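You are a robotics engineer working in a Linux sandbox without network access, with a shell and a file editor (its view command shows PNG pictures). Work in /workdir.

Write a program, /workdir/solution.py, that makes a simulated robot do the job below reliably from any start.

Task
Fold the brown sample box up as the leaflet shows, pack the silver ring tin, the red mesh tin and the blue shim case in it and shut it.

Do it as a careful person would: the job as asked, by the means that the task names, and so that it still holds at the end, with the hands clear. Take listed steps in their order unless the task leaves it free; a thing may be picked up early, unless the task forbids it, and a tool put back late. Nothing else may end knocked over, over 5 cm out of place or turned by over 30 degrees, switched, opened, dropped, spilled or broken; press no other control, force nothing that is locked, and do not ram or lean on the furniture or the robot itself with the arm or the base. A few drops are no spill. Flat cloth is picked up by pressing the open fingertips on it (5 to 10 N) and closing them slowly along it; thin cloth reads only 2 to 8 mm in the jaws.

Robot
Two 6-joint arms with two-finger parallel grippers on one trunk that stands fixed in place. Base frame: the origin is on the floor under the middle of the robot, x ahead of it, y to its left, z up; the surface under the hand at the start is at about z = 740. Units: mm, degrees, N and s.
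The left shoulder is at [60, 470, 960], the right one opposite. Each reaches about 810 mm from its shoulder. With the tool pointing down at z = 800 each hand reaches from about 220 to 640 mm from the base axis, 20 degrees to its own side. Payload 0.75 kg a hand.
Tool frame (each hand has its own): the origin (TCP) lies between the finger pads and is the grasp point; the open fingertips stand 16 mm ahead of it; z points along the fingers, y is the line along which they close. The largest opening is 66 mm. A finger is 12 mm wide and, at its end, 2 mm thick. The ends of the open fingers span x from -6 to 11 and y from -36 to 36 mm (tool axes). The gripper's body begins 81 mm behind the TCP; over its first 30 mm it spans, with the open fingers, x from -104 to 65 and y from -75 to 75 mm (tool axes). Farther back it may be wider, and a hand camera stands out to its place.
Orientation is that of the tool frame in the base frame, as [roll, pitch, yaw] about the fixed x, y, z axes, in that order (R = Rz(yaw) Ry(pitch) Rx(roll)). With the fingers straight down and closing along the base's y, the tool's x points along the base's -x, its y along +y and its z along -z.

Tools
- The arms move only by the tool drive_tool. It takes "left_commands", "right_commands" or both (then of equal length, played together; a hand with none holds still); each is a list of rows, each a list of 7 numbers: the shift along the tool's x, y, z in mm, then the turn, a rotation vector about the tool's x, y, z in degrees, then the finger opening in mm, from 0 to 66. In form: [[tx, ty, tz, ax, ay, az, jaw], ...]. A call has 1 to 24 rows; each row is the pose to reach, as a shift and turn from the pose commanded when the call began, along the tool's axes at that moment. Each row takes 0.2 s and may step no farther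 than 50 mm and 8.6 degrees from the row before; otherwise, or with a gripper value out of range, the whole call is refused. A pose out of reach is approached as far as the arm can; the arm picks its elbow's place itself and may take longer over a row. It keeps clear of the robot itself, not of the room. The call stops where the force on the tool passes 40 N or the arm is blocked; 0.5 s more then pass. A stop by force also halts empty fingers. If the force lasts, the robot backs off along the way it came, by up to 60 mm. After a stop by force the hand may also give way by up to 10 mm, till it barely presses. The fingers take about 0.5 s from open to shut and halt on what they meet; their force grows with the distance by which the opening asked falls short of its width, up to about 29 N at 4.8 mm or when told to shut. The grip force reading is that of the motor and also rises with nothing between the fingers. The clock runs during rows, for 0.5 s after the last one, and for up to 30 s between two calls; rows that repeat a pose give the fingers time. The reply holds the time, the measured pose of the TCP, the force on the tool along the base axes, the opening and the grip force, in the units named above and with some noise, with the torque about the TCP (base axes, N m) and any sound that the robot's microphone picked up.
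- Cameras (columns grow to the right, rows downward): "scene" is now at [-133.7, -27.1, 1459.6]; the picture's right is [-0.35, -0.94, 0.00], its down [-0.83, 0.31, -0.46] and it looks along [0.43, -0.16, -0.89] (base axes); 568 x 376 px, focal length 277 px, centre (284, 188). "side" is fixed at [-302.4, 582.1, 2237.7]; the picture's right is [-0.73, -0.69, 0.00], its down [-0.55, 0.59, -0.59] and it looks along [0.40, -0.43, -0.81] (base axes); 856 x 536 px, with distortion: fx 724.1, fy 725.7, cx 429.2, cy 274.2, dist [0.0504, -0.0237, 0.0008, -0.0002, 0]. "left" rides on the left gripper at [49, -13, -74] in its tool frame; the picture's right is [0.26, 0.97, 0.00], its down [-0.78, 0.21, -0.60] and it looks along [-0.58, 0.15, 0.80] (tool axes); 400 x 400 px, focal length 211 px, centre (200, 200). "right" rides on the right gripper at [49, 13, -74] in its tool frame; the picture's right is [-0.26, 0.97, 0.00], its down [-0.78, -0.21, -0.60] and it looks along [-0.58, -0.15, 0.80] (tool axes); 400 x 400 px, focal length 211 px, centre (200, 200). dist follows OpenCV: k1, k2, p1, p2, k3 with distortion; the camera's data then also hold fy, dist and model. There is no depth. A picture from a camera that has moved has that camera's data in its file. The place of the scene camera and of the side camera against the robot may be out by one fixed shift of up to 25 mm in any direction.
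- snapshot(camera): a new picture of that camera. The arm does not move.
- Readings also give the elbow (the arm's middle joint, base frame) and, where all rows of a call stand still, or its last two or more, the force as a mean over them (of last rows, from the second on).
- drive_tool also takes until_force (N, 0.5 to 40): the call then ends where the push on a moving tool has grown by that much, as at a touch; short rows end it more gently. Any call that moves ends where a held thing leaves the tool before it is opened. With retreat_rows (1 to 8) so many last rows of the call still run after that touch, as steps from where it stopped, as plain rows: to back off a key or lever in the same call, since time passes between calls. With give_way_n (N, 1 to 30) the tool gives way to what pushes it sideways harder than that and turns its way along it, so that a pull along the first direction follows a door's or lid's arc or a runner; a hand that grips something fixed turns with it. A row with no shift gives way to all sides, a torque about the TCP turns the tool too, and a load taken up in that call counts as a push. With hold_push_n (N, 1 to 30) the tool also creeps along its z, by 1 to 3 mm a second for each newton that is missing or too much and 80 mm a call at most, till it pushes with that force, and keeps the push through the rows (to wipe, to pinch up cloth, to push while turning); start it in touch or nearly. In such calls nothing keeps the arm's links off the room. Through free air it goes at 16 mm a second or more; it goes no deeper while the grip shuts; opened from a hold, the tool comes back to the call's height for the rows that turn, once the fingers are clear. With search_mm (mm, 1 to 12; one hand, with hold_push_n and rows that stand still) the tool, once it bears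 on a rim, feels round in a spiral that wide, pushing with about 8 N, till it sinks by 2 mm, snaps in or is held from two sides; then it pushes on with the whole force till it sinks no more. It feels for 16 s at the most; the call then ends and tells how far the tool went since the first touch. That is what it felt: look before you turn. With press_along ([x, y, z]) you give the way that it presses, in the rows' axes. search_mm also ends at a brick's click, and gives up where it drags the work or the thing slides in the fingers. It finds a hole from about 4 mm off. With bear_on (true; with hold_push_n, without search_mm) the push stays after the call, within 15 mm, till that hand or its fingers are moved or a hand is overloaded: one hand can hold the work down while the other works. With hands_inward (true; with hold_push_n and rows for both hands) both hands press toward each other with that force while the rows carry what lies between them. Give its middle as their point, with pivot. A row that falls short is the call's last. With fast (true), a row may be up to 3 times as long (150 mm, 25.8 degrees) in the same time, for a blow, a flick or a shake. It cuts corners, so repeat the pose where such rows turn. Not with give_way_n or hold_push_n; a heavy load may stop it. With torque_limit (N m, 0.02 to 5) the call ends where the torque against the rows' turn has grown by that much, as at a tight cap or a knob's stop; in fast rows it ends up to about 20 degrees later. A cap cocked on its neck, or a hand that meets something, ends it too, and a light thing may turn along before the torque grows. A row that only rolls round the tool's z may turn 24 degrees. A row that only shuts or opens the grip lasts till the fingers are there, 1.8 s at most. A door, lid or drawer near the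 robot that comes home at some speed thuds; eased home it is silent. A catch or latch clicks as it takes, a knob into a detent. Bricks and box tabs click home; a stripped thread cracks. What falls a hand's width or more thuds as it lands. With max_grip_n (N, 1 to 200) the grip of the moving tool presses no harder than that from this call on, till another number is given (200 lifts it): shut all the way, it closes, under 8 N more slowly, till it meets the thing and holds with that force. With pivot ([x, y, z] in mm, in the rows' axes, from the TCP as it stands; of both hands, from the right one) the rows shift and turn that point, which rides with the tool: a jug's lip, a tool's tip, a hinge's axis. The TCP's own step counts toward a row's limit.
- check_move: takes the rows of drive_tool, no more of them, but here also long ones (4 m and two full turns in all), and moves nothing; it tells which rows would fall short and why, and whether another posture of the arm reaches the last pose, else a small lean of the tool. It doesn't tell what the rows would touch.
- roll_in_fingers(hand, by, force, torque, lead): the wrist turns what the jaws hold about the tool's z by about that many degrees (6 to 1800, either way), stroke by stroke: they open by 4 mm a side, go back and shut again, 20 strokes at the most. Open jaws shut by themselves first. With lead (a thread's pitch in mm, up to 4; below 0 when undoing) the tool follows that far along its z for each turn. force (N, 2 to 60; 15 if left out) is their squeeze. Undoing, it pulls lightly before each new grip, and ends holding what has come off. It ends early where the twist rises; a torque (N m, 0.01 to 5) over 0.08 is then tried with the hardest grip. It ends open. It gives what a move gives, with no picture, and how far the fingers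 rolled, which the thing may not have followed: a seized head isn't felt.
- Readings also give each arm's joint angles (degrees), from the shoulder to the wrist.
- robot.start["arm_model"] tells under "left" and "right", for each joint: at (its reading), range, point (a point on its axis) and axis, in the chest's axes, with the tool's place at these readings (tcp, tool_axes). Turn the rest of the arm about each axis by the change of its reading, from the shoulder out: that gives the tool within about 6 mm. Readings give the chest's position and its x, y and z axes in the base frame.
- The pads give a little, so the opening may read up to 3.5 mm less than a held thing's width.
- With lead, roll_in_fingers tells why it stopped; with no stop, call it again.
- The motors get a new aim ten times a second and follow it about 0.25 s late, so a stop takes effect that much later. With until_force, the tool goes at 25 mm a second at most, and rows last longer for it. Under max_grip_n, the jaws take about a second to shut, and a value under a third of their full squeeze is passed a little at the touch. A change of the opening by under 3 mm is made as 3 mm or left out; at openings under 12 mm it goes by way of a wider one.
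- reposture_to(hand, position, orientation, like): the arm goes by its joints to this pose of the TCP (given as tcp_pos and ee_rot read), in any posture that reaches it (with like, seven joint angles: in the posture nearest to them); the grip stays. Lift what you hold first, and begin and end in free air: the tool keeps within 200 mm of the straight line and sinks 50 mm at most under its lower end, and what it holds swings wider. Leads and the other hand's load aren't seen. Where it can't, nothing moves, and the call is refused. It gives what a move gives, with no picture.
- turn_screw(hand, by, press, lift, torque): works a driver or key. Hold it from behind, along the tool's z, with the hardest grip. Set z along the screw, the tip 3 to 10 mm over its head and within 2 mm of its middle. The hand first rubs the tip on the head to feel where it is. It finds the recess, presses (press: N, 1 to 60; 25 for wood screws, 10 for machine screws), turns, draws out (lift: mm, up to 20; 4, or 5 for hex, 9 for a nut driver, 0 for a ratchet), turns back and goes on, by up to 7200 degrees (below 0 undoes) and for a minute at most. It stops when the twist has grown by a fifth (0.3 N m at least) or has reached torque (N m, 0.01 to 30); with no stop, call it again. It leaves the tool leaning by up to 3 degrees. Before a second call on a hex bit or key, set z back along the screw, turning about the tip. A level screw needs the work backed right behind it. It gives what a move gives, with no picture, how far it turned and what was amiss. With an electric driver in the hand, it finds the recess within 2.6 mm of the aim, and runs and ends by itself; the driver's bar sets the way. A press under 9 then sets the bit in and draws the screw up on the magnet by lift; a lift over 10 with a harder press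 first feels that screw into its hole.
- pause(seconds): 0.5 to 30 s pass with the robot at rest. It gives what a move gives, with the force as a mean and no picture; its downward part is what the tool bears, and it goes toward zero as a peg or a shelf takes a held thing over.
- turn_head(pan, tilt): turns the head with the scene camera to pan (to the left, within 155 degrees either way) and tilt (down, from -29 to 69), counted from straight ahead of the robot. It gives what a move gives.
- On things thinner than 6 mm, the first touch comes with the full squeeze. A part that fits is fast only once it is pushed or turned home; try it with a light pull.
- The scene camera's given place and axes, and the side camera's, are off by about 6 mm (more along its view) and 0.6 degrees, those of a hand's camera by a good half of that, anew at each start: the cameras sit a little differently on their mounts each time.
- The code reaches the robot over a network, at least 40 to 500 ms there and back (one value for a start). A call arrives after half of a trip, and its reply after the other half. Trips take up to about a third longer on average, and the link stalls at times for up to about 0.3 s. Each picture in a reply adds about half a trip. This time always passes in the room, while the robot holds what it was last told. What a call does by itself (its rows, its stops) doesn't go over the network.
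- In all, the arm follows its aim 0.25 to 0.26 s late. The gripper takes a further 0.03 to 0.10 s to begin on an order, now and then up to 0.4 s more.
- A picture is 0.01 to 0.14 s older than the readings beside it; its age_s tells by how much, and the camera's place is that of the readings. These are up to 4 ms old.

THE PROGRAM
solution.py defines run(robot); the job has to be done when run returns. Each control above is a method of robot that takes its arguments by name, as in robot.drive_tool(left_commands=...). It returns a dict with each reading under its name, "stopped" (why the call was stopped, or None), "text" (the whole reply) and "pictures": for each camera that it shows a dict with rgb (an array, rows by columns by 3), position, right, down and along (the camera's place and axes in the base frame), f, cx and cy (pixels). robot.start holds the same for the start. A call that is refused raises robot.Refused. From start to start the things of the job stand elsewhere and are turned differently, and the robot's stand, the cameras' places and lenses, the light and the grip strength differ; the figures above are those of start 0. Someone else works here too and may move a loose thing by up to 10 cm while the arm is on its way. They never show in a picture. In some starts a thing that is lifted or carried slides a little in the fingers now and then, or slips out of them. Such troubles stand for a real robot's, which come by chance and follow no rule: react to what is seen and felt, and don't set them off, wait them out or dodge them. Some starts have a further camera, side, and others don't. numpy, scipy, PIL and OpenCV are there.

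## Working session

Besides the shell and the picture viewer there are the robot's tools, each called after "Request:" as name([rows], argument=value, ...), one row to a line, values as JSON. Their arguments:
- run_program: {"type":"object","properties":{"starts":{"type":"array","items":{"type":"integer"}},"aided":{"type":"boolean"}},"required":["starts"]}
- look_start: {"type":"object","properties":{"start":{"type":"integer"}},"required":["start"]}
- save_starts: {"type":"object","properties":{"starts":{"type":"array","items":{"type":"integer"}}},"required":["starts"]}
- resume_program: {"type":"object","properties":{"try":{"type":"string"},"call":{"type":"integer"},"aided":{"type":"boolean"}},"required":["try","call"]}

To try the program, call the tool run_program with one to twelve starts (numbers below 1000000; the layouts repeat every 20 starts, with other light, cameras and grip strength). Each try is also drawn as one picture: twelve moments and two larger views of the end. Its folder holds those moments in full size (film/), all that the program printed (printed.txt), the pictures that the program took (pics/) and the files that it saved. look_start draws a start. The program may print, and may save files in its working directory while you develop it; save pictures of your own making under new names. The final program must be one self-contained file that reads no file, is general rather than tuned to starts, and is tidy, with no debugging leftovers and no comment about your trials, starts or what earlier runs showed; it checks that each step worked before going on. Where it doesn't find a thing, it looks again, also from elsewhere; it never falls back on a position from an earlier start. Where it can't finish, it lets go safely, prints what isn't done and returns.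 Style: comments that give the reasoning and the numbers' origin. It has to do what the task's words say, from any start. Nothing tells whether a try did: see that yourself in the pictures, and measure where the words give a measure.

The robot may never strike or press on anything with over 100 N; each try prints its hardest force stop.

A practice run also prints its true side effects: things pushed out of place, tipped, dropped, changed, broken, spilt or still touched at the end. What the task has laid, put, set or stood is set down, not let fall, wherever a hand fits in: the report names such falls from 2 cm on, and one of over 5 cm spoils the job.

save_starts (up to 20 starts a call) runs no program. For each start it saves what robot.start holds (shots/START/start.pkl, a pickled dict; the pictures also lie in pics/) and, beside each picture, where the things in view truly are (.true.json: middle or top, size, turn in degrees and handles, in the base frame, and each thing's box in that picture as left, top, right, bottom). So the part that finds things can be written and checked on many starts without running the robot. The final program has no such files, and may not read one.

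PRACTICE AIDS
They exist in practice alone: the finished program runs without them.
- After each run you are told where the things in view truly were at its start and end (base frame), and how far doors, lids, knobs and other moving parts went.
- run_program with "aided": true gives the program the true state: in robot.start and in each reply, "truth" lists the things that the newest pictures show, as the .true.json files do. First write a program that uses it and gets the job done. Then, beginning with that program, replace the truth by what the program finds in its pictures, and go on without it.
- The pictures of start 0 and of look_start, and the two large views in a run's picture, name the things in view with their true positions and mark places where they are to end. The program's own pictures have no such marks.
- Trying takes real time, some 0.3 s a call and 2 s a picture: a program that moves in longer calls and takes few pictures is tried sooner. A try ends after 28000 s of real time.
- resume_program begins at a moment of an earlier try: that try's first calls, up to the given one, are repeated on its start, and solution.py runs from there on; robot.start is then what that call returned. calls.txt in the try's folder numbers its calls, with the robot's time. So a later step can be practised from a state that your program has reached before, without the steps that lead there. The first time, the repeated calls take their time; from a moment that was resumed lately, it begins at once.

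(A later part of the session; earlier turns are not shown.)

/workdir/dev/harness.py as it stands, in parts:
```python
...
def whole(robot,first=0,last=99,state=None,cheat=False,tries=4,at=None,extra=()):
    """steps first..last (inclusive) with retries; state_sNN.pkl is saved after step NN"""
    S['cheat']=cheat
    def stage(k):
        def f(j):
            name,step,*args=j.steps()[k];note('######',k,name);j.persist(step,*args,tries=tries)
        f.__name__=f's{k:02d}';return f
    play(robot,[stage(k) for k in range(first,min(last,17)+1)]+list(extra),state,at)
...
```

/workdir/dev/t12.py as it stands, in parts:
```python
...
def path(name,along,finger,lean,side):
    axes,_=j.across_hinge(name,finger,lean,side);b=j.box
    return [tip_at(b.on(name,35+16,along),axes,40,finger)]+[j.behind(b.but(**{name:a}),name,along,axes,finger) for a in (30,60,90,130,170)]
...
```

```bash
cd /workdir; F='s/(lbe|lfe|ls|rbe|rfe|rs)=[-0-9]+\?? ?//g; s/ T\[.*t[0-9]+ / /'; tail -24 runs/$(ls runs | tail -1)/log.txt | sed -E "$F" | cut -c1-170
```

```text
[315]   !! drive_tool ['stopped in row 3 (right hand): the held thing left the tool; the commanded pose is now the measured one']
[317] low r tip [-61.  -44.5   4.4] err [-2.5 -2.5 -2.6] F [-0.3 -1.3 12.2] jaw 24.3 front=88 inner=79 top=84
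[318] pinched 22.6 r tip [-67.  -44.5   4.6] err [-1.5 -2.5 -2.4] F [ 6.   1.9 17.9] jaw 8.4 front=90 inner=109 top=71
[319] eased 11.9 r tip [-67.3 -44.5   4.6] err [-1.8 -2.5 -2.4] F [ 2.1 -0.4  7.9] jaw 8.9 front=90 inner=108 top=72
[320] free r tip [-66.6 -42.   54.5] err [-1.1  0.  -4.5] F [ 0.3 -0.9 -4.9] jaw 23.8 front=90 inner=107 top=72
[321]   !! drive_tool ['heard: click, click']
[321] pressing r tip [-63.4 -40.6  46. ] err [ 0.1  1.4 -1. ] F [ 3.2  1.7 27.1] jaw 0.0 front=89 inner=95 top=84
[322] pressing r tip [-63.4 -40.7  45.4] err [ 0.1  1.3 -1.6] F [ 2.6  1.  27.7] jaw 0.0 front=89 inner=89 top=90
[323] pressed r tip [-63.4 -43.2  54.8] err [ 0.1 -1.2 -4.2] F [ 1.1 -0.4 -4. ] jaw 0.0 front=89 inner=89 top=90
[326] press -62.5 1 34 r tip [-63.6 -43.3  44.8] err [-1.1 -1.3 -2.2] F [ 4.4  2.  32.4] jaw 0.0 front=89 inner=87 top=92
[327] held r tip [-63.6 -43.4  44.4] err [-1.1 -1.4 -2.6] F [ 3.6  1.9 33.8] jaw 0.0 front=89 inner=84 top=95
[328] off r tip [-63.1 -43.4  54.2] err [-0.6 -1.4 -4.8] F [ 0.2  0.  -5.3] jaw 0.0 front=89 inner=84 top=95
[332] press -62.5 -0.2 34 r tip [-63.5 -10.4  43.7] err [-1.  -0.8 -3.3] F [-1.1 -1.9 34. ] jaw 0.0 front=89 inner=84 top=95
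[333] held r tip [-63.5 -10.5  43.7] err [-1.  -0.9 -3.3] F [-1.  -1.8 35.2] jaw 0.0 front=89 inner=84 top=95
[334] off r tip [-64.1 -10.6  53.1] err [-1.6 -1.  -5.9] F [-0.5 -0.1 -4.5] jaw 0.0 front=89 inner=84 top=95
[338] press -61 1 34 r tip [-62.3 -45.7  39.8] err [-1.3 -3.7 -7.2] F [ 9.5  4.7 21.7] jaw 0.0 front=89 inner=84 top=95
[339] held r tip [-62.4 -46.1  39.3] err [-1.4 -4.1 -7.7] F [ 8.9  4.9 21.5] jaw 0.0 front=89 inner=84 top=95
[340] off r tip [-59.5 -44.4  58.2] err [ 1.5 -2.4 -0.8] F [ 0.5  0.2 -5.1] jaw 0.0 front=89 inner=84 top=95
[340] travel exp 14 373.76
[343] grip15 r tip [-69.4 -15.   25. ] err [-3.7 -0.  -3. ] F [-3.2 -1.   5.8] jaw 8.9 front=90 inner=87 top=94
[344] off r tip [-68.8 -14.7  25. ] err [-3.1  0.3 -3. ] F [ 3.4  1.4 -0.1] jaw 34.0 front=89 inner=87 top=92
[345] grip22 r tip [-69.9 -15.1  25.1] err [-4.2 -0.1 -2.9] F [-4.9 -3.6 -0.1] jaw 8.6 front=90 inner=88 top=92
[346] off r tip [-70.6 -15.5  25.2] err [-4.9 -0.5 -2.8] F [-2.  -1.6  0.3] jaw 33.8 front=89 inner=88 top=91
[346] === saved exp call 346 t 1076.2 front=89 inner=88 top=91
```

```bash
cd /workdir
rm -rf backup/src_062; cp -r src backup/src_062; cat > solution.py <<'E'
import sys; sys.path.insert(0,'/workdir/dev')
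from harness import *
def run(robot): whole(robot,tries=3)
E
```

```text
(no output)
```

Request:
run_program(starts=[4,11,12,13,14,15], aided=true)

```text
start 4: the program ran to its end; ended at 1589 s after 482 calls; force stops 0; side effects: none; picture: runs/062_start4/film.png
truly, at the start (base frame, mm): brown sample box middle [360.0, -149.0, 741.0], turned -99.0 degrees; silver ring tin middle [274.0, 40.0, 749.0], turned -68.0 degrees; brown sample box inside top [362.0, -149.0, 743.0], turned -99.0 degrees; red mesh tin middle [314.0, -387.0, 749.0], turned -88.0 degrees; blue shim case middle [359.0, 65.0, 749.0], turned -75.0 degrees; brown sample box left side middle [378.0, -37.0, 741.0], turned to 0.0 degrees (shut 90.0, open 0.0); brown sample box left front ear middle [286.0, -23.0, 741.0], turned to -0.0 degrees (shut 90.0, open 0.0); brown sample box left back ear middle [467.0, -52.0, 741.0], turned to 0.0 degrees (shut 90.0, open 0.0); brown sample box front wall middle [271.0, -135.0, 741.0], turned to -0.0 degrees (shut 90.0, open 0.0); brown sample box wall top middle [246.0, -131.0, 741.0], turned to -0.0 degrees (shut 90.0, open 0.0); brown sample box inner wall middle [222.0, -127.0, 741.0], turned to 0.0 degrees (shut 90.0, open 0.0); brown sample box back wall middle [450.0, -163.0, 741.0], turned to -0.0 degrees (shut 90.0, open 0.0); brown sample box right side middle [343.0, -261.0, 741.0], turned to 0.0 degrees (shut 90.0, open 0.0); brown sample box left lid wing middle [553.0, -75.0, 741.0], turned to 0.0 degrees (shut 90.0, open 0.0); brown sample box right back ear middle [432.0, -275.0, 741.0], turned to 0.0 degrees (shut 90.0, open 0.0); brown sample box right front ear middle [251.0, -246.0, 741.0], turned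 to -0.0 degrees (shut 90.0, open 0.0)
truly, at the end (base frame, mm): brown sample box middle [295.0, 0.0, 741.0], turned -81.0 degrees; silver ring tin middle [273.0, 46.0, 752.0], turned -85.0 degrees; brown sample box inside top [297.0, 0.0, 743.0], turned -81.0 degrees; red mesh tin middle [286.0, -53.0, 752.0], turned -88.0 degrees; blue shim case middle [324.0, -1.0, 752.0], turned -81.0 degrees; brown sample box left lid wing middle [286.0, 85.0, 768.0], turned to 94.5 degrees (shut 90.0, open 0.0); brown sample box left side middle [281.0, 91.0, 763.0], turned to 89.4 degrees (shut 90.0, open 0.0); brown sample box left back ear middle [350.0, 77.0, 763.0], turned to 89.3 degrees (shut 90.0, open 0.0); brown sample box left front ear middle [220.0, 53.0, 763.0], turned to 89.5 degrees (shut 90.0, open 0.0); brown sample box lid middle [302.0, 1.0, 784.0], turned to 92.9 degrees (shut 90.0, open 0.0); brown sample box back wall middle [365.0, 11.0, 763.0], turned to 87.1 degrees (shut 90.0, open 0.0); brown sample box wall top middle [230.0, -11.0, 785.0], turned to 89.5 degrees (shut 90.0, open 0.0); brown sample box right side middle [310.0, -91.0, 763.0], turned to 89.7 degrees (shut 90.0, open 0.0); brown sample box lid flap middle [238.0, -9.0, 767.0], turned to 86.5 degrees (shut 90.0, open 0.0); brown sample box right lid wing middle [313.0, -84.0, 768.0], turned to 95.5 degrees (shut 90.0, open 0.0); brown sample box inner wall middle [234.0, -10.0, 763.0], turned to 89.5 degrees (shut 90.0, open 0.0)
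truly, parts that move: brown sample box left side turns from 90 (shut) to 0 (open) degrees: 0 at the start, 0 to 147.6 on the way, 89.4 at the end; brown sample box left front ear turns from 90 (shut) to 0 (open) degrees: -0 at the start, -32.6 to 141.5 on the way, 89.5 at the end; brown sample box left back ear turns from 90 (shut) to 0 (open) degrees: 0 at the start, -32.6 to 139.2 on the way, 89.3 at the end; brown sample box front wall turns from 90 (shut) to 0 (open) degrees: -0 at the start, -0.1 to 91.4 on the way, 89.3 at the end; brown sample box wall top turns from 90 (shut) to 0 (open) degrees: -0 at the start, -0.1 to 98.4 on the way, 89.5 at the end; brown sample box inner wall turns from 90 (shut) to 0 (open) degrees: 0 at the start, 0 to 102 on the way, 89.5 at the end; brown sample box back wall turns from 90 (shut) to 0 (open) degrees: -0 at the start, -0.7 to 90.6 on the way, 87.1 at the end; brown sample box right side turns from 90 (shut) to 0 (open) degrees: 0 at the start, 0 to 147.3 on the way, 89.7 at the end

start 11: the program ran to its end; ended at 1458 s after 485 calls; force stops 0; side effects: none; picture: runs/062_start11/film.png
truly, at the start (base frame, mm): brown sample box middle [314.0, -179.0, 741.0], turned -62.0 degrees; silver ring tin middle [223.0, 87.0, 749.0], turned -93.0 degrees; brown sample box inside top [316.0, -178.0, 743.0], turned -62.0 degrees; red mesh tin middle [247.0, -387.0, 749.0], turned -98.0 degrees; blue shim case middle [449.0, 100.0, 749.0], turned -47.0 degrees; brown sample box left back ear middle [339.0, -37.0, 741.0], turned to 0.0 degrees (shut 90.0, open 0.0); brown sample box left side middle [260.0, -80.0, 741.0], turned to 0.0 degrees (shut 90.0, open 0.0); brown sample box right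 side middle [368.0, -278.0, 741.0], turned to 0.0 degrees (shut 90.0, open 0.0); brown sample box right front ear middle [286.0, -323.0, 741.0], turned to -0.0 degrees (shut 90.0, open 0.0); brown sample box left lid wing middle [422.0, -3.0, 741.0], turned to 0.0 degrees (shut 90.0, open 0.0); brown sample box left front ear middle [179.0, -124.0, 741.0], turned to -0.0 degrees (shut 90.0, open 0.0); brown sample box front wall middle [234.0, -222.0, 741.0], turned to -0.0 degrees (shut 90.0, open 0.0); brown sample box right back ear middle [447.0, -235.0, 741.0], turned to 0.0 degrees (shut 90.0, open 0.0); brown sample box back wall middle [394.0, -136.0, 741.0], turned to -0.0 degrees (shut 90.0, open 0.0); brown sample box wall top middle [212.0, -234.0, 741.0], turned to -0.0 degrees (shut 90.0, open 0.0); brown sample box inner wall middle [191.0, -246.0, 741.0], turned to -0.0 degrees (shut 90.0, open 0.0)
truly, at the end (base frame, mm): brown sample box middle [297.0, -4.0, 741.0], turned -80.0 degrees; silver ring tin middle [275.0, 43.0, 752.0], turned 178.0 degrees; brown sample box inside top [299.0, -4.0, 743.0], turned -80.0 degrees; red mesh tin middle [288.0, -60.0, 752.0], turned -53.0 degrees; blue shim case middle [328.0, -6.0, 752.0], turned -80.0 degrees; brown sample box left side middle [280.0, 86.0, 763.0], turned to 89.6 degrees (shut 90.0, open 0.0); brown sample box left lid wing middle [286.0, 81.0, 767.0], turned to 94.2 degrees (shut 90.0, open 0.0); brown sample box left back ear middle [350.0, 74.0, 763.0], turned to 89.3 degrees (shut 90.0, open 0.0); brown sample box left front ear middle [220.0, 47.0, 763.0], turned to 89.5 degrees (shut 90.0, open 0.0); brown sample box lid middle [304.0, -3.0, 784.0], turned to 93.7 degrees (shut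 90.0, open 0.0); brown sample box back wall middle [366.0, 9.0, 763.0], turned to 87.1 degrees (shut 90.0, open 0.0); brown sample box right side middle [314.0, -94.0, 763.0], turned to 89.5 degrees (shut 90.0, open 0.0); brown sample box right lid wing middle [317.0, -87.0, 768.0], turned to 95.0 degrees (shut 90.0, open 0.0); brown sample box wall top middle [232.0, -16.0, 785.0], turned to 88.9 degrees (shut 90.0, open 0.0); brown sample box right front ear middle [244.0, -80.0, 763.0], turned to 89.5 degrees (shut 90.0, open 0.0); brown sample box lid flap middle [240.0, -15.0, 765.0], turned to 85.8 degrees (shut 90.0, open 0.0)
truly, parts that move: brown sample box left back ear turns from 90 (shut) to 0 (open) degrees: 0 at the start, -27.2 to 141.4 on the way, 89.3 at the end; brown sample box left side turns from 90 (shut) to 0 (open) degrees: 0 at the start, 0 to 145.8 on the way, 89.6 at the end; brown sample box right side turns from 90 (shut) to 0 (open) degrees: 0 at the start, 0 to 148.4 on the way, 89.5 at the end; brown sample box right front ear turns from 90 (shut) to 0 (open) degrees: -0 at the start, -36.3 to 141.6 on the way, 89.5 at the end; brown sample box left lid wing turns from 90 (shut) to 0 (open) degrees: 0 at the start, 0 to 158.3 on the way, 94.2 at the end; brown sample box left front ear turns from 90 (shut) to 0 (open) degrees: -0 at the start, -27.2 to 139.7 on the way, 89.5 at the end; brown sample box front wall turns from 90 (shut) to 0 (open) degrees: -0 at the start, -0.1 to 91.6 on the way, 89.3 at the end; brown sample box right back ear turns from 90 (shut) to 0 (open) degrees: 0 at the start, -36.3 to 139.1 on the way, 89.3 at the end

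start 12: the program ran to its end; ended at 1520 s after 523 calls; force stops 0; side effects: none; picture: runs/062_start12/film.png
truly, at the start (base frame, mm): brown sample box middle [384.0, -180.0, 741.0], turned -82.0 degrees; silver ring tin middle [246.0, 71.0, 749.0], turned -68.0 degrees; brown sample box inside top [386.0, -179.0, 743.0], turned -82.0 degrees; red mesh tin middle [338.0, -389.0, 749.0], turned -99.0 degrees; blue shim case middle [490.0, 48.0, 749.0], turned -115.0 degrees; brown sample box right front ear middle [307.0, -304.0, 741.0], turned to -0.0 degrees (shut 90.0, open 0.0); brown sample box right side middle [399.0, -292.0, 741.0], turned to 0.0 degrees (shut 90.0, open 0.0); brown sample box left side middle [369.0, -68.0, 741.0], turned to 0.0 degrees (shut 90.0, open 0.0); brown sample box front wall middle [294.0, -192.0, 741.0], turned to -0.0 degrees (shut 90.0, open 0.0); brown sample box left front ear middle [277.0, -80.0, 741.0], turned to -0.0 degrees (shut 90.0, open 0.0); brown sample box left back ear middle [459.0, -56.0, 741.0], turned to 0.0 degrees (shut 90.0, open 0.0); brown sample box wall top middle [269.0, -195.0, 741.0], turned to -0.0 degrees (shut 90.0, open 0.0); brown sample box inner wall middle [245.0, -198.0, 741.0], turned to 0.0 degrees (shut 90.0, open 0.0); brown sample box right back ear middle [488.0, -280.0, 741.0], turned to 0.0 degrees (shut 90.0, open 0.0); brown sample box back wall middle [474.0, -168.0, 741.0], turned to -0.0 degrees (shut 90.0, open 0.0); brown sample box left lid wing middle [548.0, -54.0, 741.0], turned to 0.0 degrees (shut 90.0, open 0.0)
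truly, at the end (base frame, mm): brown sample box middle [299.0, 0.0, 741.0], turned -81.0 degrees; silver ring tin middle [279.0, 45.0, 752.0], turned -99.0 degrees; brown sample box inside top [301.0, 0.0, 743.0], turned -81.0 degrees; red mesh tin middle [292.0, -54.0, 752.0], turned -130.0 degrees; blue shim case middle [329.0, 0.0, 752.0], turned -80.0 degrees; brown sample box left side middle [285.0, 91.0, 763.0], turned to 89.7 degrees (shut 90.0, open 0.0); brown sample box left lid wing middle [290.0, 84.0, 768.0], turned to 99.4 degrees (shut 90.0, open 0.0); brown sample box left back ear middle [354.0, 77.0, 763.0], turned to 89.3 degrees (shut 90.0, open 0.0); brown sample box left front ear middle [224.0, 53.0, 763.0], turned to 89.5 degrees (shut 90.0, open 0.0); brown sample box lid middle [306.0, 1.0, 784.0], turned to 93.3 degrees (shut 90.0, open 0.0); brown sample box right side middle [314.0, -90.0, 763.0], turned to 89.7 degrees (shut 90.0, open 0.0); brown sample box back wall middle [369.0, 11.0, 763.0], turned to 87.1 degrees (shut 90.0, open 0.0); brown sample box right lid wing middle [318.0, -85.0, 768.0], turned to 90.7 degrees (shut 90.0, open 0.0); brown sample box wall top middle [234.0, -10.0, 785.0], turned to 89.2 degrees (shut 90.0, open 0.0); brown sample box right front ear middle [244.0, -74.0, 763.0], turned to 89.5 degrees (shut 90.0, open 0.0); brown sample box lid flap middle [242.0, -9.0, 766.0], turned to 86.1 degrees (shut 90.0, open 0.0)
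truly, parts that move: brown sample box right front ear turns from 90 (shut) to 0 (open) degrees: -0 at the start, -32.8 to 139.2 on the way, 89.5 at the end; brown sample box right side turns from 90 (shut) to 0 (open) degrees: 0 at the start, 0 to 147.6 on the way, 89.7 at the end; brown sample box left side turns from 90 (shut) to 0 (open) degrees: 0 at the start, 0 to 144.8 on the way, 89.7 at the end; brown sample box front wall turns from 90 (shut) to 0 (open) degrees: -0 at the start, -0.1 to 91.4 on the way, 89.3 at the end; brown sample box left front ear turns from 90 (shut) to 0 (open) degrees: -0 at the start, -24.5 to 140.4 on the way, 89.5 at the end; brown sample box left back ear turns from 90 (shut) to 0 (open) degrees: 0 at the start, -24.5 to 141.6 on the way, 89.3 at the end; brown sample box wall top turns from 90 (shut) to 0 (open) degrees: -0 at the start, -0.3 to 98.5 on the way, 89.2 at the end; brown sample box inner wall turns from 90 (shut) to 0 (open) degrees: 0 at the start, -0.2 to 103.8 on the way, 89.9 at the end
clear_bench: a pose is out of the left arm's reach

start 13: the program ran to its end; ended at 1406 s after 493 calls; force stops 0; side effects: none; picture: runs/062_start13/film.png
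truly, at the start (base frame, mm): brown sample box middle [374.0, -135.0, 741.0], turned -95.0 degrees; silver ring tin middle [300.0, 104.0, 749.0], turned -88.0 degrees; brown sample box inside top [376.0, -135.0, 743.0], turned -95.0 degrees; red mesh tin middle [312.0, -331.0, 749.0], turned -108.0 degrees; blue shim case middle [373.0, 88.0, 749.0], turned -101.0 degrees; brown sample box right side middle [364.0, -247.0, 741.0], turned to 0.0 degrees (shut 90.0, open 0.0); brown sample box right back ear middle [453.0, -256.0, 741.0], turned to 0.0 degrees (shut 90.0, open 0.0); brown sample box right front ear middle [271.0, -238.0, 741.0], turned to -0.0 degrees (shut 90.0, open 0.0); brown sample box back wall middle [465.0, -143.0, 741.0], turned to -0.0 degrees (shut 90.0, open 0.0); brown sample box right lid wing middle [543.0, -254.0, 741.0], turned to 0.0 degrees (shut 90.0, open 0.0); brown sample box left front ear middle [293.0, -13.0, 741.0], turned to -0.0 degrees (shut 90.0, open 0.0); brown sample box left side middle [385.0, -22.0, 741.0], turned to 0.0 degrees (shut 90.0, open 0.0); brown sample box front wall middle [284.0, -126.0, 741.0], turned to -0.0 degrees (shut 90.0, open 0.0); brown sample box lid middle [550.0, -151.0, 741.0], turned to -0.0 degrees (shut 90.0, open 0.0); brown sample box left back ear middle [475.0, -31.0, 741.0], turned to 0.0 degrees (shut 90.0, open 0.0); brown sample box wall top middle [259.0, -124.0, 741.0], turned to -0.0 degrees (shut 90.0, open 0.0)
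truly, at the end (base frame, mm): brown sample box middle [291.0, -5.0, 741.0], turned -81.0 degrees; silver ring tin middle [269.0, 44.0, 752.0], turned -136.0 degrees; brown sample box inside top [293.0, -5.0, 743.0], turned -81.0 degrees; red mesh tin middle [280.0, -60.0, 752.0], turned -125.0 degrees; blue shim case middle [320.0, -6.0, 752.0], turned -81.0 degrees; brown sample box left side middle [277.0, 86.0, 763.0], turned to 89.6 degrees (shut 90.0, open 0.0); brown sample box left lid wing middle [282.0, 80.0, 766.0], turned to 94.8 degrees (shut 90.0, open 0.0); brown sample box left back ear middle [346.0, 72.0, 763.0], turned to 89.3 degrees (shut 90.0, open 0.0); brown sample box left front ear middle [216.0, 48.0, 763.0], turned to 89.5 degrees (shut 90.0, open 0.0); brown sample box lid middle [298.0, -4.0, 782.0], turned to 94.8 degrees (shut 90.0, open 0.0); brown sample box right side middle [306.0, -95.0, 763.0], turned to 89.7 degrees (shut 90.0, open 0.0); brown sample box back wall middle [360.0, 6.0, 763.0], turned to 87.2 degrees (shut 90.0, open 0.0); brown sample box wall top middle [226.0, -15.0, 785.0], turned to 88.9 degrees (shut 90.0, open 0.0); brown sample box right lid wing middle [310.0, -88.0, 766.0], turned to 96.8 degrees (shut 90.0, open 0.0); brown sample box lid flap middle [234.0, -14.0, 763.0], turned to 84.8 degrees (shut 90.0, open 0.0); brown sample box right front ear middle [236.0, -79.0, 763.0], turned to 89.5 degrees (shut 90.0, open 0.0)
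truly, parts that move: brown sample box right side turns from 90 (shut) to 0 (open) degrees: 0 at the start, 0 to 147.2 on the way, 89.7 at the end; brown sample box right back ear turns from 90 (shut) to 0 (open) degrees: 0 at the start, -31 to 144.1 on the way, 89.3 at the end; brown sample box right front ear turns from 90 (shut) to 0 (open) degrees: -0 at the start, -31 to 145.1 on the way, 89.5 at the end; brown sample box back wall turns from 90 (shut) to 0 (open) degrees: -0 at the start, -0.6 to 90.6 on the way, 87.2 at the end; brown sample box right lid wing turns from 90 (shut) to 0 (open) degrees: 0 at the start, 0 to 162.6 on the way, 96.8 at the end; brown sample box left front ear turns from 90 (shut) to 0 (open) degrees: -0 at the start, -28.6 to 141.7 on the way, 89.5 at the end; brown sample box left side turns from 90 (shut) to 0 (open) degrees: 0 at the start, 0 to 146.7 on the way, 89.6 at the end; brown sample box front wall turns from 90 (shut) to 0 (open) degrees: -0 at the start, -0.1 to 90.7 on the way, 89.3 at the end

start 14: the program ran to its end; ended at 1545 s after 485 calls; force stops 0; side effects: none; picture: runs/062_start14/film.png
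truly, at the start (base frame, mm): brown sample box middle [385.0, -159.0, 741.0], turned -95.0 degrees; silver ring tin middle [326.0, 136.0, 749.0], turned -80.0 degrees; brown sample box inside top [387.0, -159.0, 743.0], turned -95.0 degrees; red mesh tin middle [303.0, -395.0, 749.0], turned -93.0 degrees; blue shim case middle [403.0, 78.0, 749.0], turned -102.0 degrees; brown sample box left front ear middle [303.0, -38.0, 741.0], turned to -0.0 degrees (shut 90.0, open 0.0); brown sample box left side middle [395.0, -46.0, 741.0], turned to 0.0 degrees (shut 90.0, open 0.0); brown sample box right back ear middle [465.0, -279.0, 741.0], turned to 0.0 degrees (shut 90.0, open 0.0); sample box leaflet middle [510.0, -526.0, 873.0], turned -88.0 degrees; brown sample box right side middle [375.0, -271.0, 741.0], turned to 0.0 degrees (shut 90.0, open 0.0); brown sample box right lid wing middle [554.0, -277.0, 741.0], turned to 0.0 degrees (shut 90.0, open 0.0); brown sample box left back ear middle [485.0, -54.0, 741.0], turned to 0.0 degrees (shut 90.0, open 0.0); brown sample box front wall middle [295.0, -151.0, 741.0], turned to -0.0 degrees (shut 90.0, open 0.0); brown sample box wall top middle [270.0, -148.0, 741.0], turned to -0.0 degrees (shut 90.0, open 0.0); brown sample box back wall middle [475.0, -167.0, 741.0], turned to -0.0 degrees (shut 90.0, open 0.0); brown sample box inner wall middle [246.0, -146.0, 741.0], turned to 0.0 degrees (shut 90.0, open 0.0)
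truly, at the end (base frame, mm): brown sample box middle [287.0, -6.0, 741.0], turned -80.0 degrees; silver ring tin middle [266.0, 41.0, 752.0], turned -96.0 degrees; brown sample box inside top [289.0, -5.0, 743.0], turned -80.0 degrees; red mesh tin middle [278.0, -61.0, 752.0], turned -78.0 degrees; blue shim case middle [317.0, -7.0, 752.0], turned -80.0 degrees; brown sample box left lid wing middle [277.0, 80.0, 768.0], turned to 94.4 degrees (shut 90.0, open 0.0); brown sample box left side middle [271.0, 85.0, 763.0], turned to 89.6 degrees (shut 90.0, open 0.0); brown sample box left back ear middle [340.0, 72.0, 763.0], turned to 89.3 degrees (shut 90.0, open 0.0); brown sample box left front ear middle [211.0, 47.0, 763.0], turned to 89.5 degrees (shut 90.0, open 0.0); brown sample box lid middle [294.0, -4.0, 784.0], turned to 93.3 degrees (shut 90.0, open 0.0); brown sample box right side middle [303.0, -96.0, 763.0], turned to 90.1 degrees (shut 90.0, open 0.0); brown sample box back wall middle [356.0, 7.0, 763.0], turned to 87.1 degrees (shut 90.0, open 0.0); brown sample box right lid wing middle [306.0, -88.0, 768.0], turned to 99.0 degrees (shut 90.0, open 0.0); brown sample box wall top middle [222.0, -17.0, 785.0], turned to 89.4 degrees (shut 90.0, open 0.0); brown sample box right front ear middle [233.0, -80.0, 763.0], turned to 89.5 degrees (shut 90.0, open 0.0); brown sample box lid flap middle [230.0, -16.0, 766.0], turned to 86.1 degrees (shut 90.0, open 0.0)
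truly, parts that move: brown sample box left front ear turns from 90 (shut) to 0 (open) degrees: -0 at the start, -28.3 to 140.9 on the way, 89.5 at the end; brown sample box left side turns from 90 (shut) to 0 (open) degrees: 0 at the start, 0 to 146.7 on the way, 89.6 at the end; brown sample box right back ear turns from 90 (shut) to 0 (open) degrees: 0 at the start, -36.4 to 142.5 on the way, 89.3 at the end; brown sample box right side turns from 90 (shut) to 0 (open) degrees: 0 at the start, 0 to 148.5 on the way, 90.1 at the end; brown sample box right lid wing turns from 90 (shut) to 0 (open) degrees: 0 at the start, 0 to 166.2 on the way, 99 at the end; brown sample box left back ear turns from 90 (shut) to 0 (open) degrees: 0 at the start, -28.3 to 141.3 on the way, 89.3 at the end; brown sample box front wall turns from 90 (shut) to 0 (open) degrees: -0 at the start, -0.1 to 91.2 on the way, 89.3 at the end; brown sample box wall top turns from 90 (shut) to 0 (open) degrees: -0 at the start, -0.1 to 98.6 on the way, 89.4 at the end

start 15: the program ran to its end; ended at 1932 s after 604 calls; force stops 0; side effects: none; picture: runs/062_start15/film.png
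truly, at the start (base frame, mm): brown sample box middle [394.0, -175.0, 741.0], turned -110.0 degrees; silver ring tin middle [281.0, 9.0, 749.0], turned -98.0 degrees; brown sample box inside top [395.0, -175.0, 743.0], turned -110.0 degrees; red mesh tin middle [260.0, -428.0, 749.0], turned -96.0 degrees; blue shim case middle [504.0, 41.0, 749.0], turned -83.0 degrees; brown sample box left front ear middle [344.0, -37.0, 741.0], turned to -0.0 degrees (shut 90.0, open 0.0); brown sample box left side middle [432.0, -68.0, 741.0], turned to 0.0 degrees (shut 90.0, open 0.0); brown sample box right side middle [355.0, -281.0, 741.0], turned to 0.0 degrees (shut 90.0, open 0.0); brown sample box right back ear middle [440.0, -311.0, 741.0], turned to 0.0 degrees (shut 90.0, open 0.0); brown sample box front wall middle [308.0, -144.0, 741.0], turned to -0.0 degrees (shut 90.0, open 0.0); brown sample box wall top middle [285.0, -135.0, 741.0], turned to -0.0 degrees (shut 90.0, open 0.0); brown sample box inner wall middle [262.0, -127.0, 741.0], turned to 0.0 degrees (shut 90.0, open 0.0); brown sample box left back ear middle [516.0, -99.0, 741.0], turned to 0.0 degrees (shut 90.0, open 0.0); brown sample box right front ear middle [268.0, -250.0, 741.0], turned to -0.0 degrees (shut 90.0, open 0.0); brown sample box right lid wing middle [527.0, -332.0, 741.0], turned to 0.0 degrees (shut 90.0, open 0.0); brown sample box back wall middle [479.0, -205.0, 741.0], turned to -0.0 degrees (shut 90.0, open 0.0)
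truly, at the end (base frame, mm): brown sample box middle [297.0, -5.0, 741.0], turned -81.0 degrees; silver ring tin middle [274.0, 42.0, 752.0], turned -114.0 degrees; brown sample box inside top [298.0, -4.0, 743.0], turned -81.0 degrees; red mesh tin middle [288.0, -60.0, 752.0], turned -52.0 degrees; blue shim case middle [324.0, -6.0, 752.0], turned -81.0 degrees; brown sample box left side middle [282.0, 86.0, 763.0], turned to 89.7 degrees (shut 90.0, open 0.0); brown sample box left lid wing middle [287.0, 82.0, 765.0], turned to 92.2 degrees (shut 90.0, open 0.0); brown sample box left back ear middle [350.0, 72.0, 763.0], turned to 90.1 degrees (shut 90.0, open 0.0); brown sample box left front ear middle [221.0, 48.0, 763.0], turned to 89.5 degrees (shut 90.0, open 0.0); brown sample box lid middle [303.0, -3.0, 781.0], turned to 95.1 degrees (shut 90.0, open 0.0); brown sample box right side middle [311.0, -95.0, 763.0], turned to 89.6 degrees (shut 90.0, open 0.0); brown sample box back wall middle [366.0, 7.0, 763.0], turned to 87.8 degrees (shut 90.0, open 0.0); brown sample box right lid wing middle [315.0, -89.0, 765.0], turned to 92.7 degrees (shut 90.0, open 0.0); brown sample box wall top middle [231.0, -15.0, 785.0], turned to 87.7 degrees (shut 90.0, open 0.0); brown sample box right front ear middle [242.0, -79.0, 763.0], turned to 89.5 degrees (shut 90.0, open 0.0); brown sample box inner wall middle [235.0, -15.0, 764.0], turned to 91.4 degrees (shut 90.0, open 0.0)
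truly, parts that move: brown sample box left front ear turns from 90 (shut) to 0 (open) degrees: -0 at the start, -34.1 to 144.7 on the way, 89.5 at the end; brown sample box left side turns from 90 (shut) to 0 (open) degrees: 0 at the start, 0 to 147.9 on the way, 89.7 at the end; brown sample box right side turns from 90 (shut) to 0 (open) degrees: 0 at the start, 0 to 146.1 on the way, 89.6 at the end; brown sample box right back ear turns from 90 (shut) to 0 (open) degrees: 0 at the start, -27.9 to 140.4 on the way, 89.4 at the end; brown sample box front wall turns from 90 (shut) to 0 (open) degrees: -0 at the start, -0.1 to 90.6 on the way, 89.3 at the end; brown sample box wall top turns from 90 (shut) to 0 (open) degrees: -0 at the start, -0 to 97.9 on the way, 87.7 at the end; brown sample box inner wall turns from 90 (shut) to 0 (open) degrees: 0 at the start, 0 to 107 on the way, 91.4 at the end; brown sample box left back ear turns from 90 (shut) to 0 (open) degrees: 0 at the start, -34 to 140.3 on the way, 90.1 at the end
clear_bench: a pose is out of the left arm's reach
raise_side: the left side did not come up
raise_side: the left side did not come up
```

```bash
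cd /workdir && ls && wc -l src/* && cat build.sh sm.sh && cat solution.py && ls runs | tail -20
```

```text
backup
build.sh
dev
geo0.py
lg.sh
mont.py
pics
runs
shots
sm.sh
solution.py
src
start0
    96 src/10_geometry.py
   327 src/20_arm.py
   170 src/30_box.py
   292 src/40_vision.py
    93 src/50_items.py
   185 src/60_job.py
   221 src/62_items.py
   108 src/64_hold.py
   305 src/66_fold.py
   249 src/68_lid.py
    25 src/69_main.py
  2071 total
#!/bin/sh
cd /workdir; cat src/[0-9]*.py > dev/sol.py
#!/bin/sh
# usage: sm.sh [run-prefix] [extra grep pattern]: summary of logs of the newest batch
p=${1:-$(ls runs | tail -1 | cut -d_ -f1)}
for d in runs/${p}_*; do echo "== $d"; grep -E "TROUBLE|BAD|Error|Trouble|!!|stopped${2:+|$2}" $d/log.txt | grep -v "held thing left" | cut -c1-${W:-210}; grep "=== saved" $d/log.txt | tail -1 | cut -c1-250; done
import sys; sys.path.insert(0,'/workdir/dev')
from harness import *
def run(robot): whole(robot,tries=3)
058_start0
059_start1
059_start2
059_start3
059_start4
059_start5
059_start6
060_start10
060_start11
060_start4
060_start7
060_start8
060_start9
061_start10
062_start11
062_start12
062_start13
062_start14
062_start15
062_start4
```

```bash
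cd /workdir && cat dev/harness.py && ./sm.sh 062 | cut -c1-220 | head -80
```

```text
"""dev harness: logs calls, saves pictures with beliefs and truth, checkpoints"""
import sys,os,pickle,time,traceback,builtins
sys.path.insert(0,'/workdir/dev')
import numpy as np, sol
from sol import *
np.set_printoptions(precision=1,suppress=True,linewidth=220)
NAMES={'left side':'left side','right side':'right side','left front ear':'left front ear','right front ear':'right front ear','left back ear':'left back ear','right back ear':'right back ear','front wall':'front','wall top':'top','inner wall':'inner','back wall':'back','lid':'lid','left lid wing':'left wing','right lid wing':'right wing','tuck flap':'flap','lid flap':'flap','flap':'flap'}
S={}
def note(*a):
    a=[round(float(x),2) if isinstance(x,(float,np.floating)) else x for x in a]
    builtins.print(f"[{S['P'].n}]" if 'P' in S else '',*a,file=open('log.txt','a'))
sol.note=note
class Proxy:
    def __init__(s,robot,n=0,T=None):
        s.r=robot;s.n=n;s.start=robot.start;s.Refused=robot.Refused;s.T=T or {};s.age={};s.eat(robot.start);s.last=robot.start;s.tag=''
    def eat(s,r):
        for t in r.get('truth',[]) or []: k=t['name'].replace('brown sample box ','');k=NAMES.get(k,k);s.T[k]=t;s.age[k]=s.n
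    def __getattr__(s,name):
        f=getattr(s.r,name)
        def call(**kw):
            r=f(**kw);s.n+=1;s.eat(r)
            if name=='snapshot':
                j=S['job'];c=kw['camera'];arm={'left':j.left,'right':j.right}.get(c)
                pickle.dump(dict(cam=c,shot=r['pictures'][c],camera=arm and arm.camera(),read=arm and arm.read,opening=arm and arm.opening,hands=[a.true_pose() for a in j.rig.arms],box=j.box,T=s.T,age=s.age,n=s.n,tag=sys._getframe(2).f_code.co_name+'<'+sys._getframe(3).f_code.co_name),open(f'snap{s.n:04d}.pkl','wb'))
            else:
                if 'left_tcp_pos' in r: s.last=r
                extra=[l[:150] for l in r.get('text','').split('\n') if l and not l.startswith(('time_s','left_','right_','chest','head pan','left joints','right joints','truth','stops so'))]
                if extra and name!='check_move': note('  !!',name,extra)
                j=S.get('job')
                if j: pickle.dump((s.n,name,[(a.joints,a.going,a.trim,a.commanded,a.aim) for a in j.rig.arms],{k:v for k,v in r.items() if k not in('text','pictures','truth')},s.T),open('calls.pkl','ab'))
            return r
        return call
def truth_angles(): return {k:t['now'] for k,t in S['P'].T.items() if 'now' in t}
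def ang():
    P=S['P'];b=P.T.get('brown sample box')
    if not b: return ''
    short=lambda n:''.join(w[0] for w in n.split()) if ' ' in n else n
    return f"T{[int(c) for c in b['centre']]} {b['yaw']+90:.0f} t{b['tilt']} "+' '.join(f"{short(k)}={t['now']:.0f}"+('' if P.age.get(k)==P.n else '?') for k,t in sorted(P.T.items()) if 'now' in t and abs(t['now'])>1.5)
def show(arm,*tag):
    j=S['job'];R=turn(Z,j.box.yaw);p=arm.true_pose()
    note(*tag,arm.name[0],'tip',j.box.local(p.tip()),'err',(p.tip()-arm.aim.but(jaw=arm.opening).tip())@R,'F',vec(*j.rig.reply[arm.name+'_wrist_force'])@R,'jaw',arm.opening,ang())
sol.show=show;sol.ang=ang;sol.truth_angles=truth_angles;sol.S=S
def save(name):
    j=S['job'];P=S['P'];r=j.rig.robot;j.rig.robot=None;unchunk(j)
    pickle.dump((j,P.n,P.T),open(f'state_{name}.pkl','wb'));j.rig.robot=r;note('=== saved',name,'call',P.n,'t',P.last['time_s'],ang())
def play(robot,stages,state=None,at=None):
    if state:
        j,n,T=pickle.load(open(state,'rb'))
        j.rig.__dict__.setdefault('clicks',0)
        if at:
            f=open(f'/workdir/runs/{at[0]}/calls.pkl','rb')
            while True:
                n,_,arms,reply,T=pickle.load(f)
                if n==at[1]: break
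            for a,v in zip(j.rig.arms,arms): a.joints,a.going,a.trim,a.commanded,a.aim=v
            j.rig.take(reply)
        P=S['P']=Proxy(robot,n,T);j.rig.robot=P
    else:
        P=S['P']=Proxy(robot);j=Job(P)
    S['job']=j
    try:
        for st in stages:
            if callable(st): st(j);save(st.__name__.strip('<>'))
            else: eval('j.'+st+('' if '(' in st else '()'),{**vars(sol),'j':j});save(''.join(c for c in st if c.isalnum() or c=='_'))
    except Exception: note(traceback.format_exc()[-900:]);note(ang())
sol.debug=lambda *a:None
sol.save=save
def chunked(j,n=2,names=(),finger=0,minlen=12):
    """play long single-arm paths n rows at a time, logging"""
    rig=j.rig;old=type(rig).play
    def play(paths,**o):
        L=max(map(len,paths.values()))
        if L<minlen or sys._getframe(1).f_code.co_name=='travel': return old(rig,paths,**o)
        for k in range(0,L,n):
            old(rig,{a:p[k:k+n] or p[-1:] for a,p in paths.items()},**o)
            t=truth_angles()
            for a in paths: note(k,a.name[0],[t.get(m) for m in names],j.box.local(a.true_pose().tip(finger)),'aim',j.box.local(a.aim.tip(finger)),a.aim.force@turn(Z,j.box.yaw),'F',vec(*rig.reply[a.name+'_wrist_force'])@turn(Z,j.box.yaw),a.opening)
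    rig.play=play
def unchunk(j): j.rig.__dict__.pop('play',None)
def whole(robot,first=0,last=99,state=None,cheat=False,tries=4,at=None,extra=()):
    """steps first..last (inclusive) with retries; state_sNN.pkl is saved after step NN"""
    S['cheat']=cheat
    def stage(k):
        def f(j):
            name,step,*args=j.steps()[k];note('######',k,name);j.persist(step,*args,tries=tries)
        f.__name__=f's{k:02d}';return f
    play(robot,[stage(k) for k in range(first,min(last,17)+1)]+list(extra),state,at)
def more_views(slants=(30,)):
    """data collection: extra views after each measure / in-place gauge"""
    old=Job.gauge
    def gauge(j,picture,ranges):
        f=sys._getframe(1);arm=f.f_locals['arm'];before=j.box;old(j,picture,ranges)
        if f.f_code.co_name=='measure': t,d=j.box.point(f.f_locals['u'],f.f_locals['v'],20),f.f_locals['distance'];sl=slants
        elif 'top' in ranges: t,d,sl=j.box.point(-120,-50,20),180,(0,)+tuple(slants)
        else: return
        n0=S['P'].n;ns=[]
        for s in sl:
            try: j.look_from(arm,t,d,s);ns.append(S['P'].n)
            except Trouble as e: note('extra view',e)
        pickle.dump((n0,ns,before,ranges,truth_angles()),open('gauges.pkl','ab'))
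    Job.gauge=gauge
== runs/062_start11
[288]   !! drive_tool ['heard: click, click']
[485] === saved s17 call 485 t 1458.4 T[297, -4, 741] 10 t0 back=87 flap=86 front=89? inner=90? lbe=89 lfe=90 ls=90 lw=94 lid=94 rbe=89? rfe=90 rs=90 rw=95 top=89
== runs/062_start12
[77] TROUBLE clear_bench a pose is out of the left arm's reach T[384, -180, 741] 8 t0 
[328]   !! drive_tool ['heard: click, click']
[523] === saved s17 call 523 t 1520.3 T[299, 0, 741] 9 t0 back=87 flap=86 front=89? inner=90? lbe=89 lfe=90 ls=90 lw=99 lid=93 rbe=89? rfe=90 rs=90 rw=91 top=89
== runs/062_start13
[260] gauge {'top': (24, 24, 16.3)} BAD
[272] gauge {'front': (25, 25, 27.0), 'top': (54, 62, 55.3)} BAD
[280] gauge {'front': (52, 51, 52.0), 'top': (62, 61, 54.0)} BAD
[291]   !! drive_tool ['heard: click, click']
[354] gauge {'back': (15, 18, 17.1), 'flap': (60, 56, 63.9)} BAD
[384]   !! drive_tool ["right hand out of reach, approached as far as the arm can: row 4 (row 4: the arm would meet the robot's body; short by 5.0 mm and 0.0 degrees)"]
[385]   !! drive_tool ["right hand out of reach, approached as far as the arm can: row 1 (row 1: the arm would meet the robot's body; short by 10.0 mm and 0.0 degrees)"]
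[391]   !! drive_tool ["right hand out of reach, approached as far as the arm can: row 3 (row 3: the arm would meet the robot's body; short by 3.0 mm and 0.0 degrees)"]
[458] gauge {'back': (45, 39, 45.0), 'lid': (0, 10, 0.3)} BAD
[461]   !! drive_tool ["right hand out of reach, approached as far as the arm can: row 4 (row 4: the arm would meet the robot's body; short by 5.0 mm and 0.0 degrees)"]
[462]   !! drive_tool ["right hand out of reach, approached as far as the arm can: row 1 (row 1: the arm would meet the robot's body; short by 8.0 mm and 0.0 degrees)"]
[466]   !! drive_tool ["right hand out of reach, approached as far as the arm can: row 1 (row 1: the arm would meet the robot's body; short by 3.0 mm and 0.0 degrees)"]
[493] === saved s17 call 493 t 1406.2 T[291, -5, 741] 9 t0 back=87 flap=85 front=89? inner=90? lbe=89 lfe=90 ls=90 lw=95 lid=95 rbe=89? rfe=90 rs=90 rw=97 top=89
== runs/062_start14
[290]   !! drive_tool ['heard: click, click']
[485] === saved s17 call 485 t 1545.2 T[287, -6, 741] 10 t0 back=87 flap=86 front=89? inner=90? lbe=89 lfe=90 ls=90 lw=94 lid=93 rbe=89? rfe=90 rs=90 rw=99 top=89
== runs/062_start15
[80] TROUBLE clear_bench a pose is out of the left arm's reach T[394, -175, 741] -20 t0 
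[202] TROUBLE raise_side the left side did not come up T[399, -50, 741] -2 t0 rbe=-13 rfe=-13 rs=87
[240] TROUBLE raise_side the left side did not come up T[397, -51, 741] -2 t0 rbe=-13 rfe=-13 rs=86
[413]   !! drive_tool ['heard: click, click']
[604] === saved s17 call 604 t 1931.4 T[297, -5, 741] 9 t0 back=88 flap=84? front=89? inner=91 lbe=90 lfe=90 ls=90 lw=92 lid=95 rbe=89? rfe=90 rs=90 rw=93 top=88
== runs/062_start4
[285]   !! drive_tool ['heard: click, click']
[447] gauge {'back': (44, 36, 45.0), 'lid': (0, 12, 0.4)} BAD
[482] === saved s17 call 482 t 1589.0 T[295, 0, 741] 9 t0 back=87 flap=86 front=89? inner=90 lbe=89 lfe=90 ls=89 lw=94 lid=93 rbe=89? rfe=90? rs=90 rw=96 top=90
```

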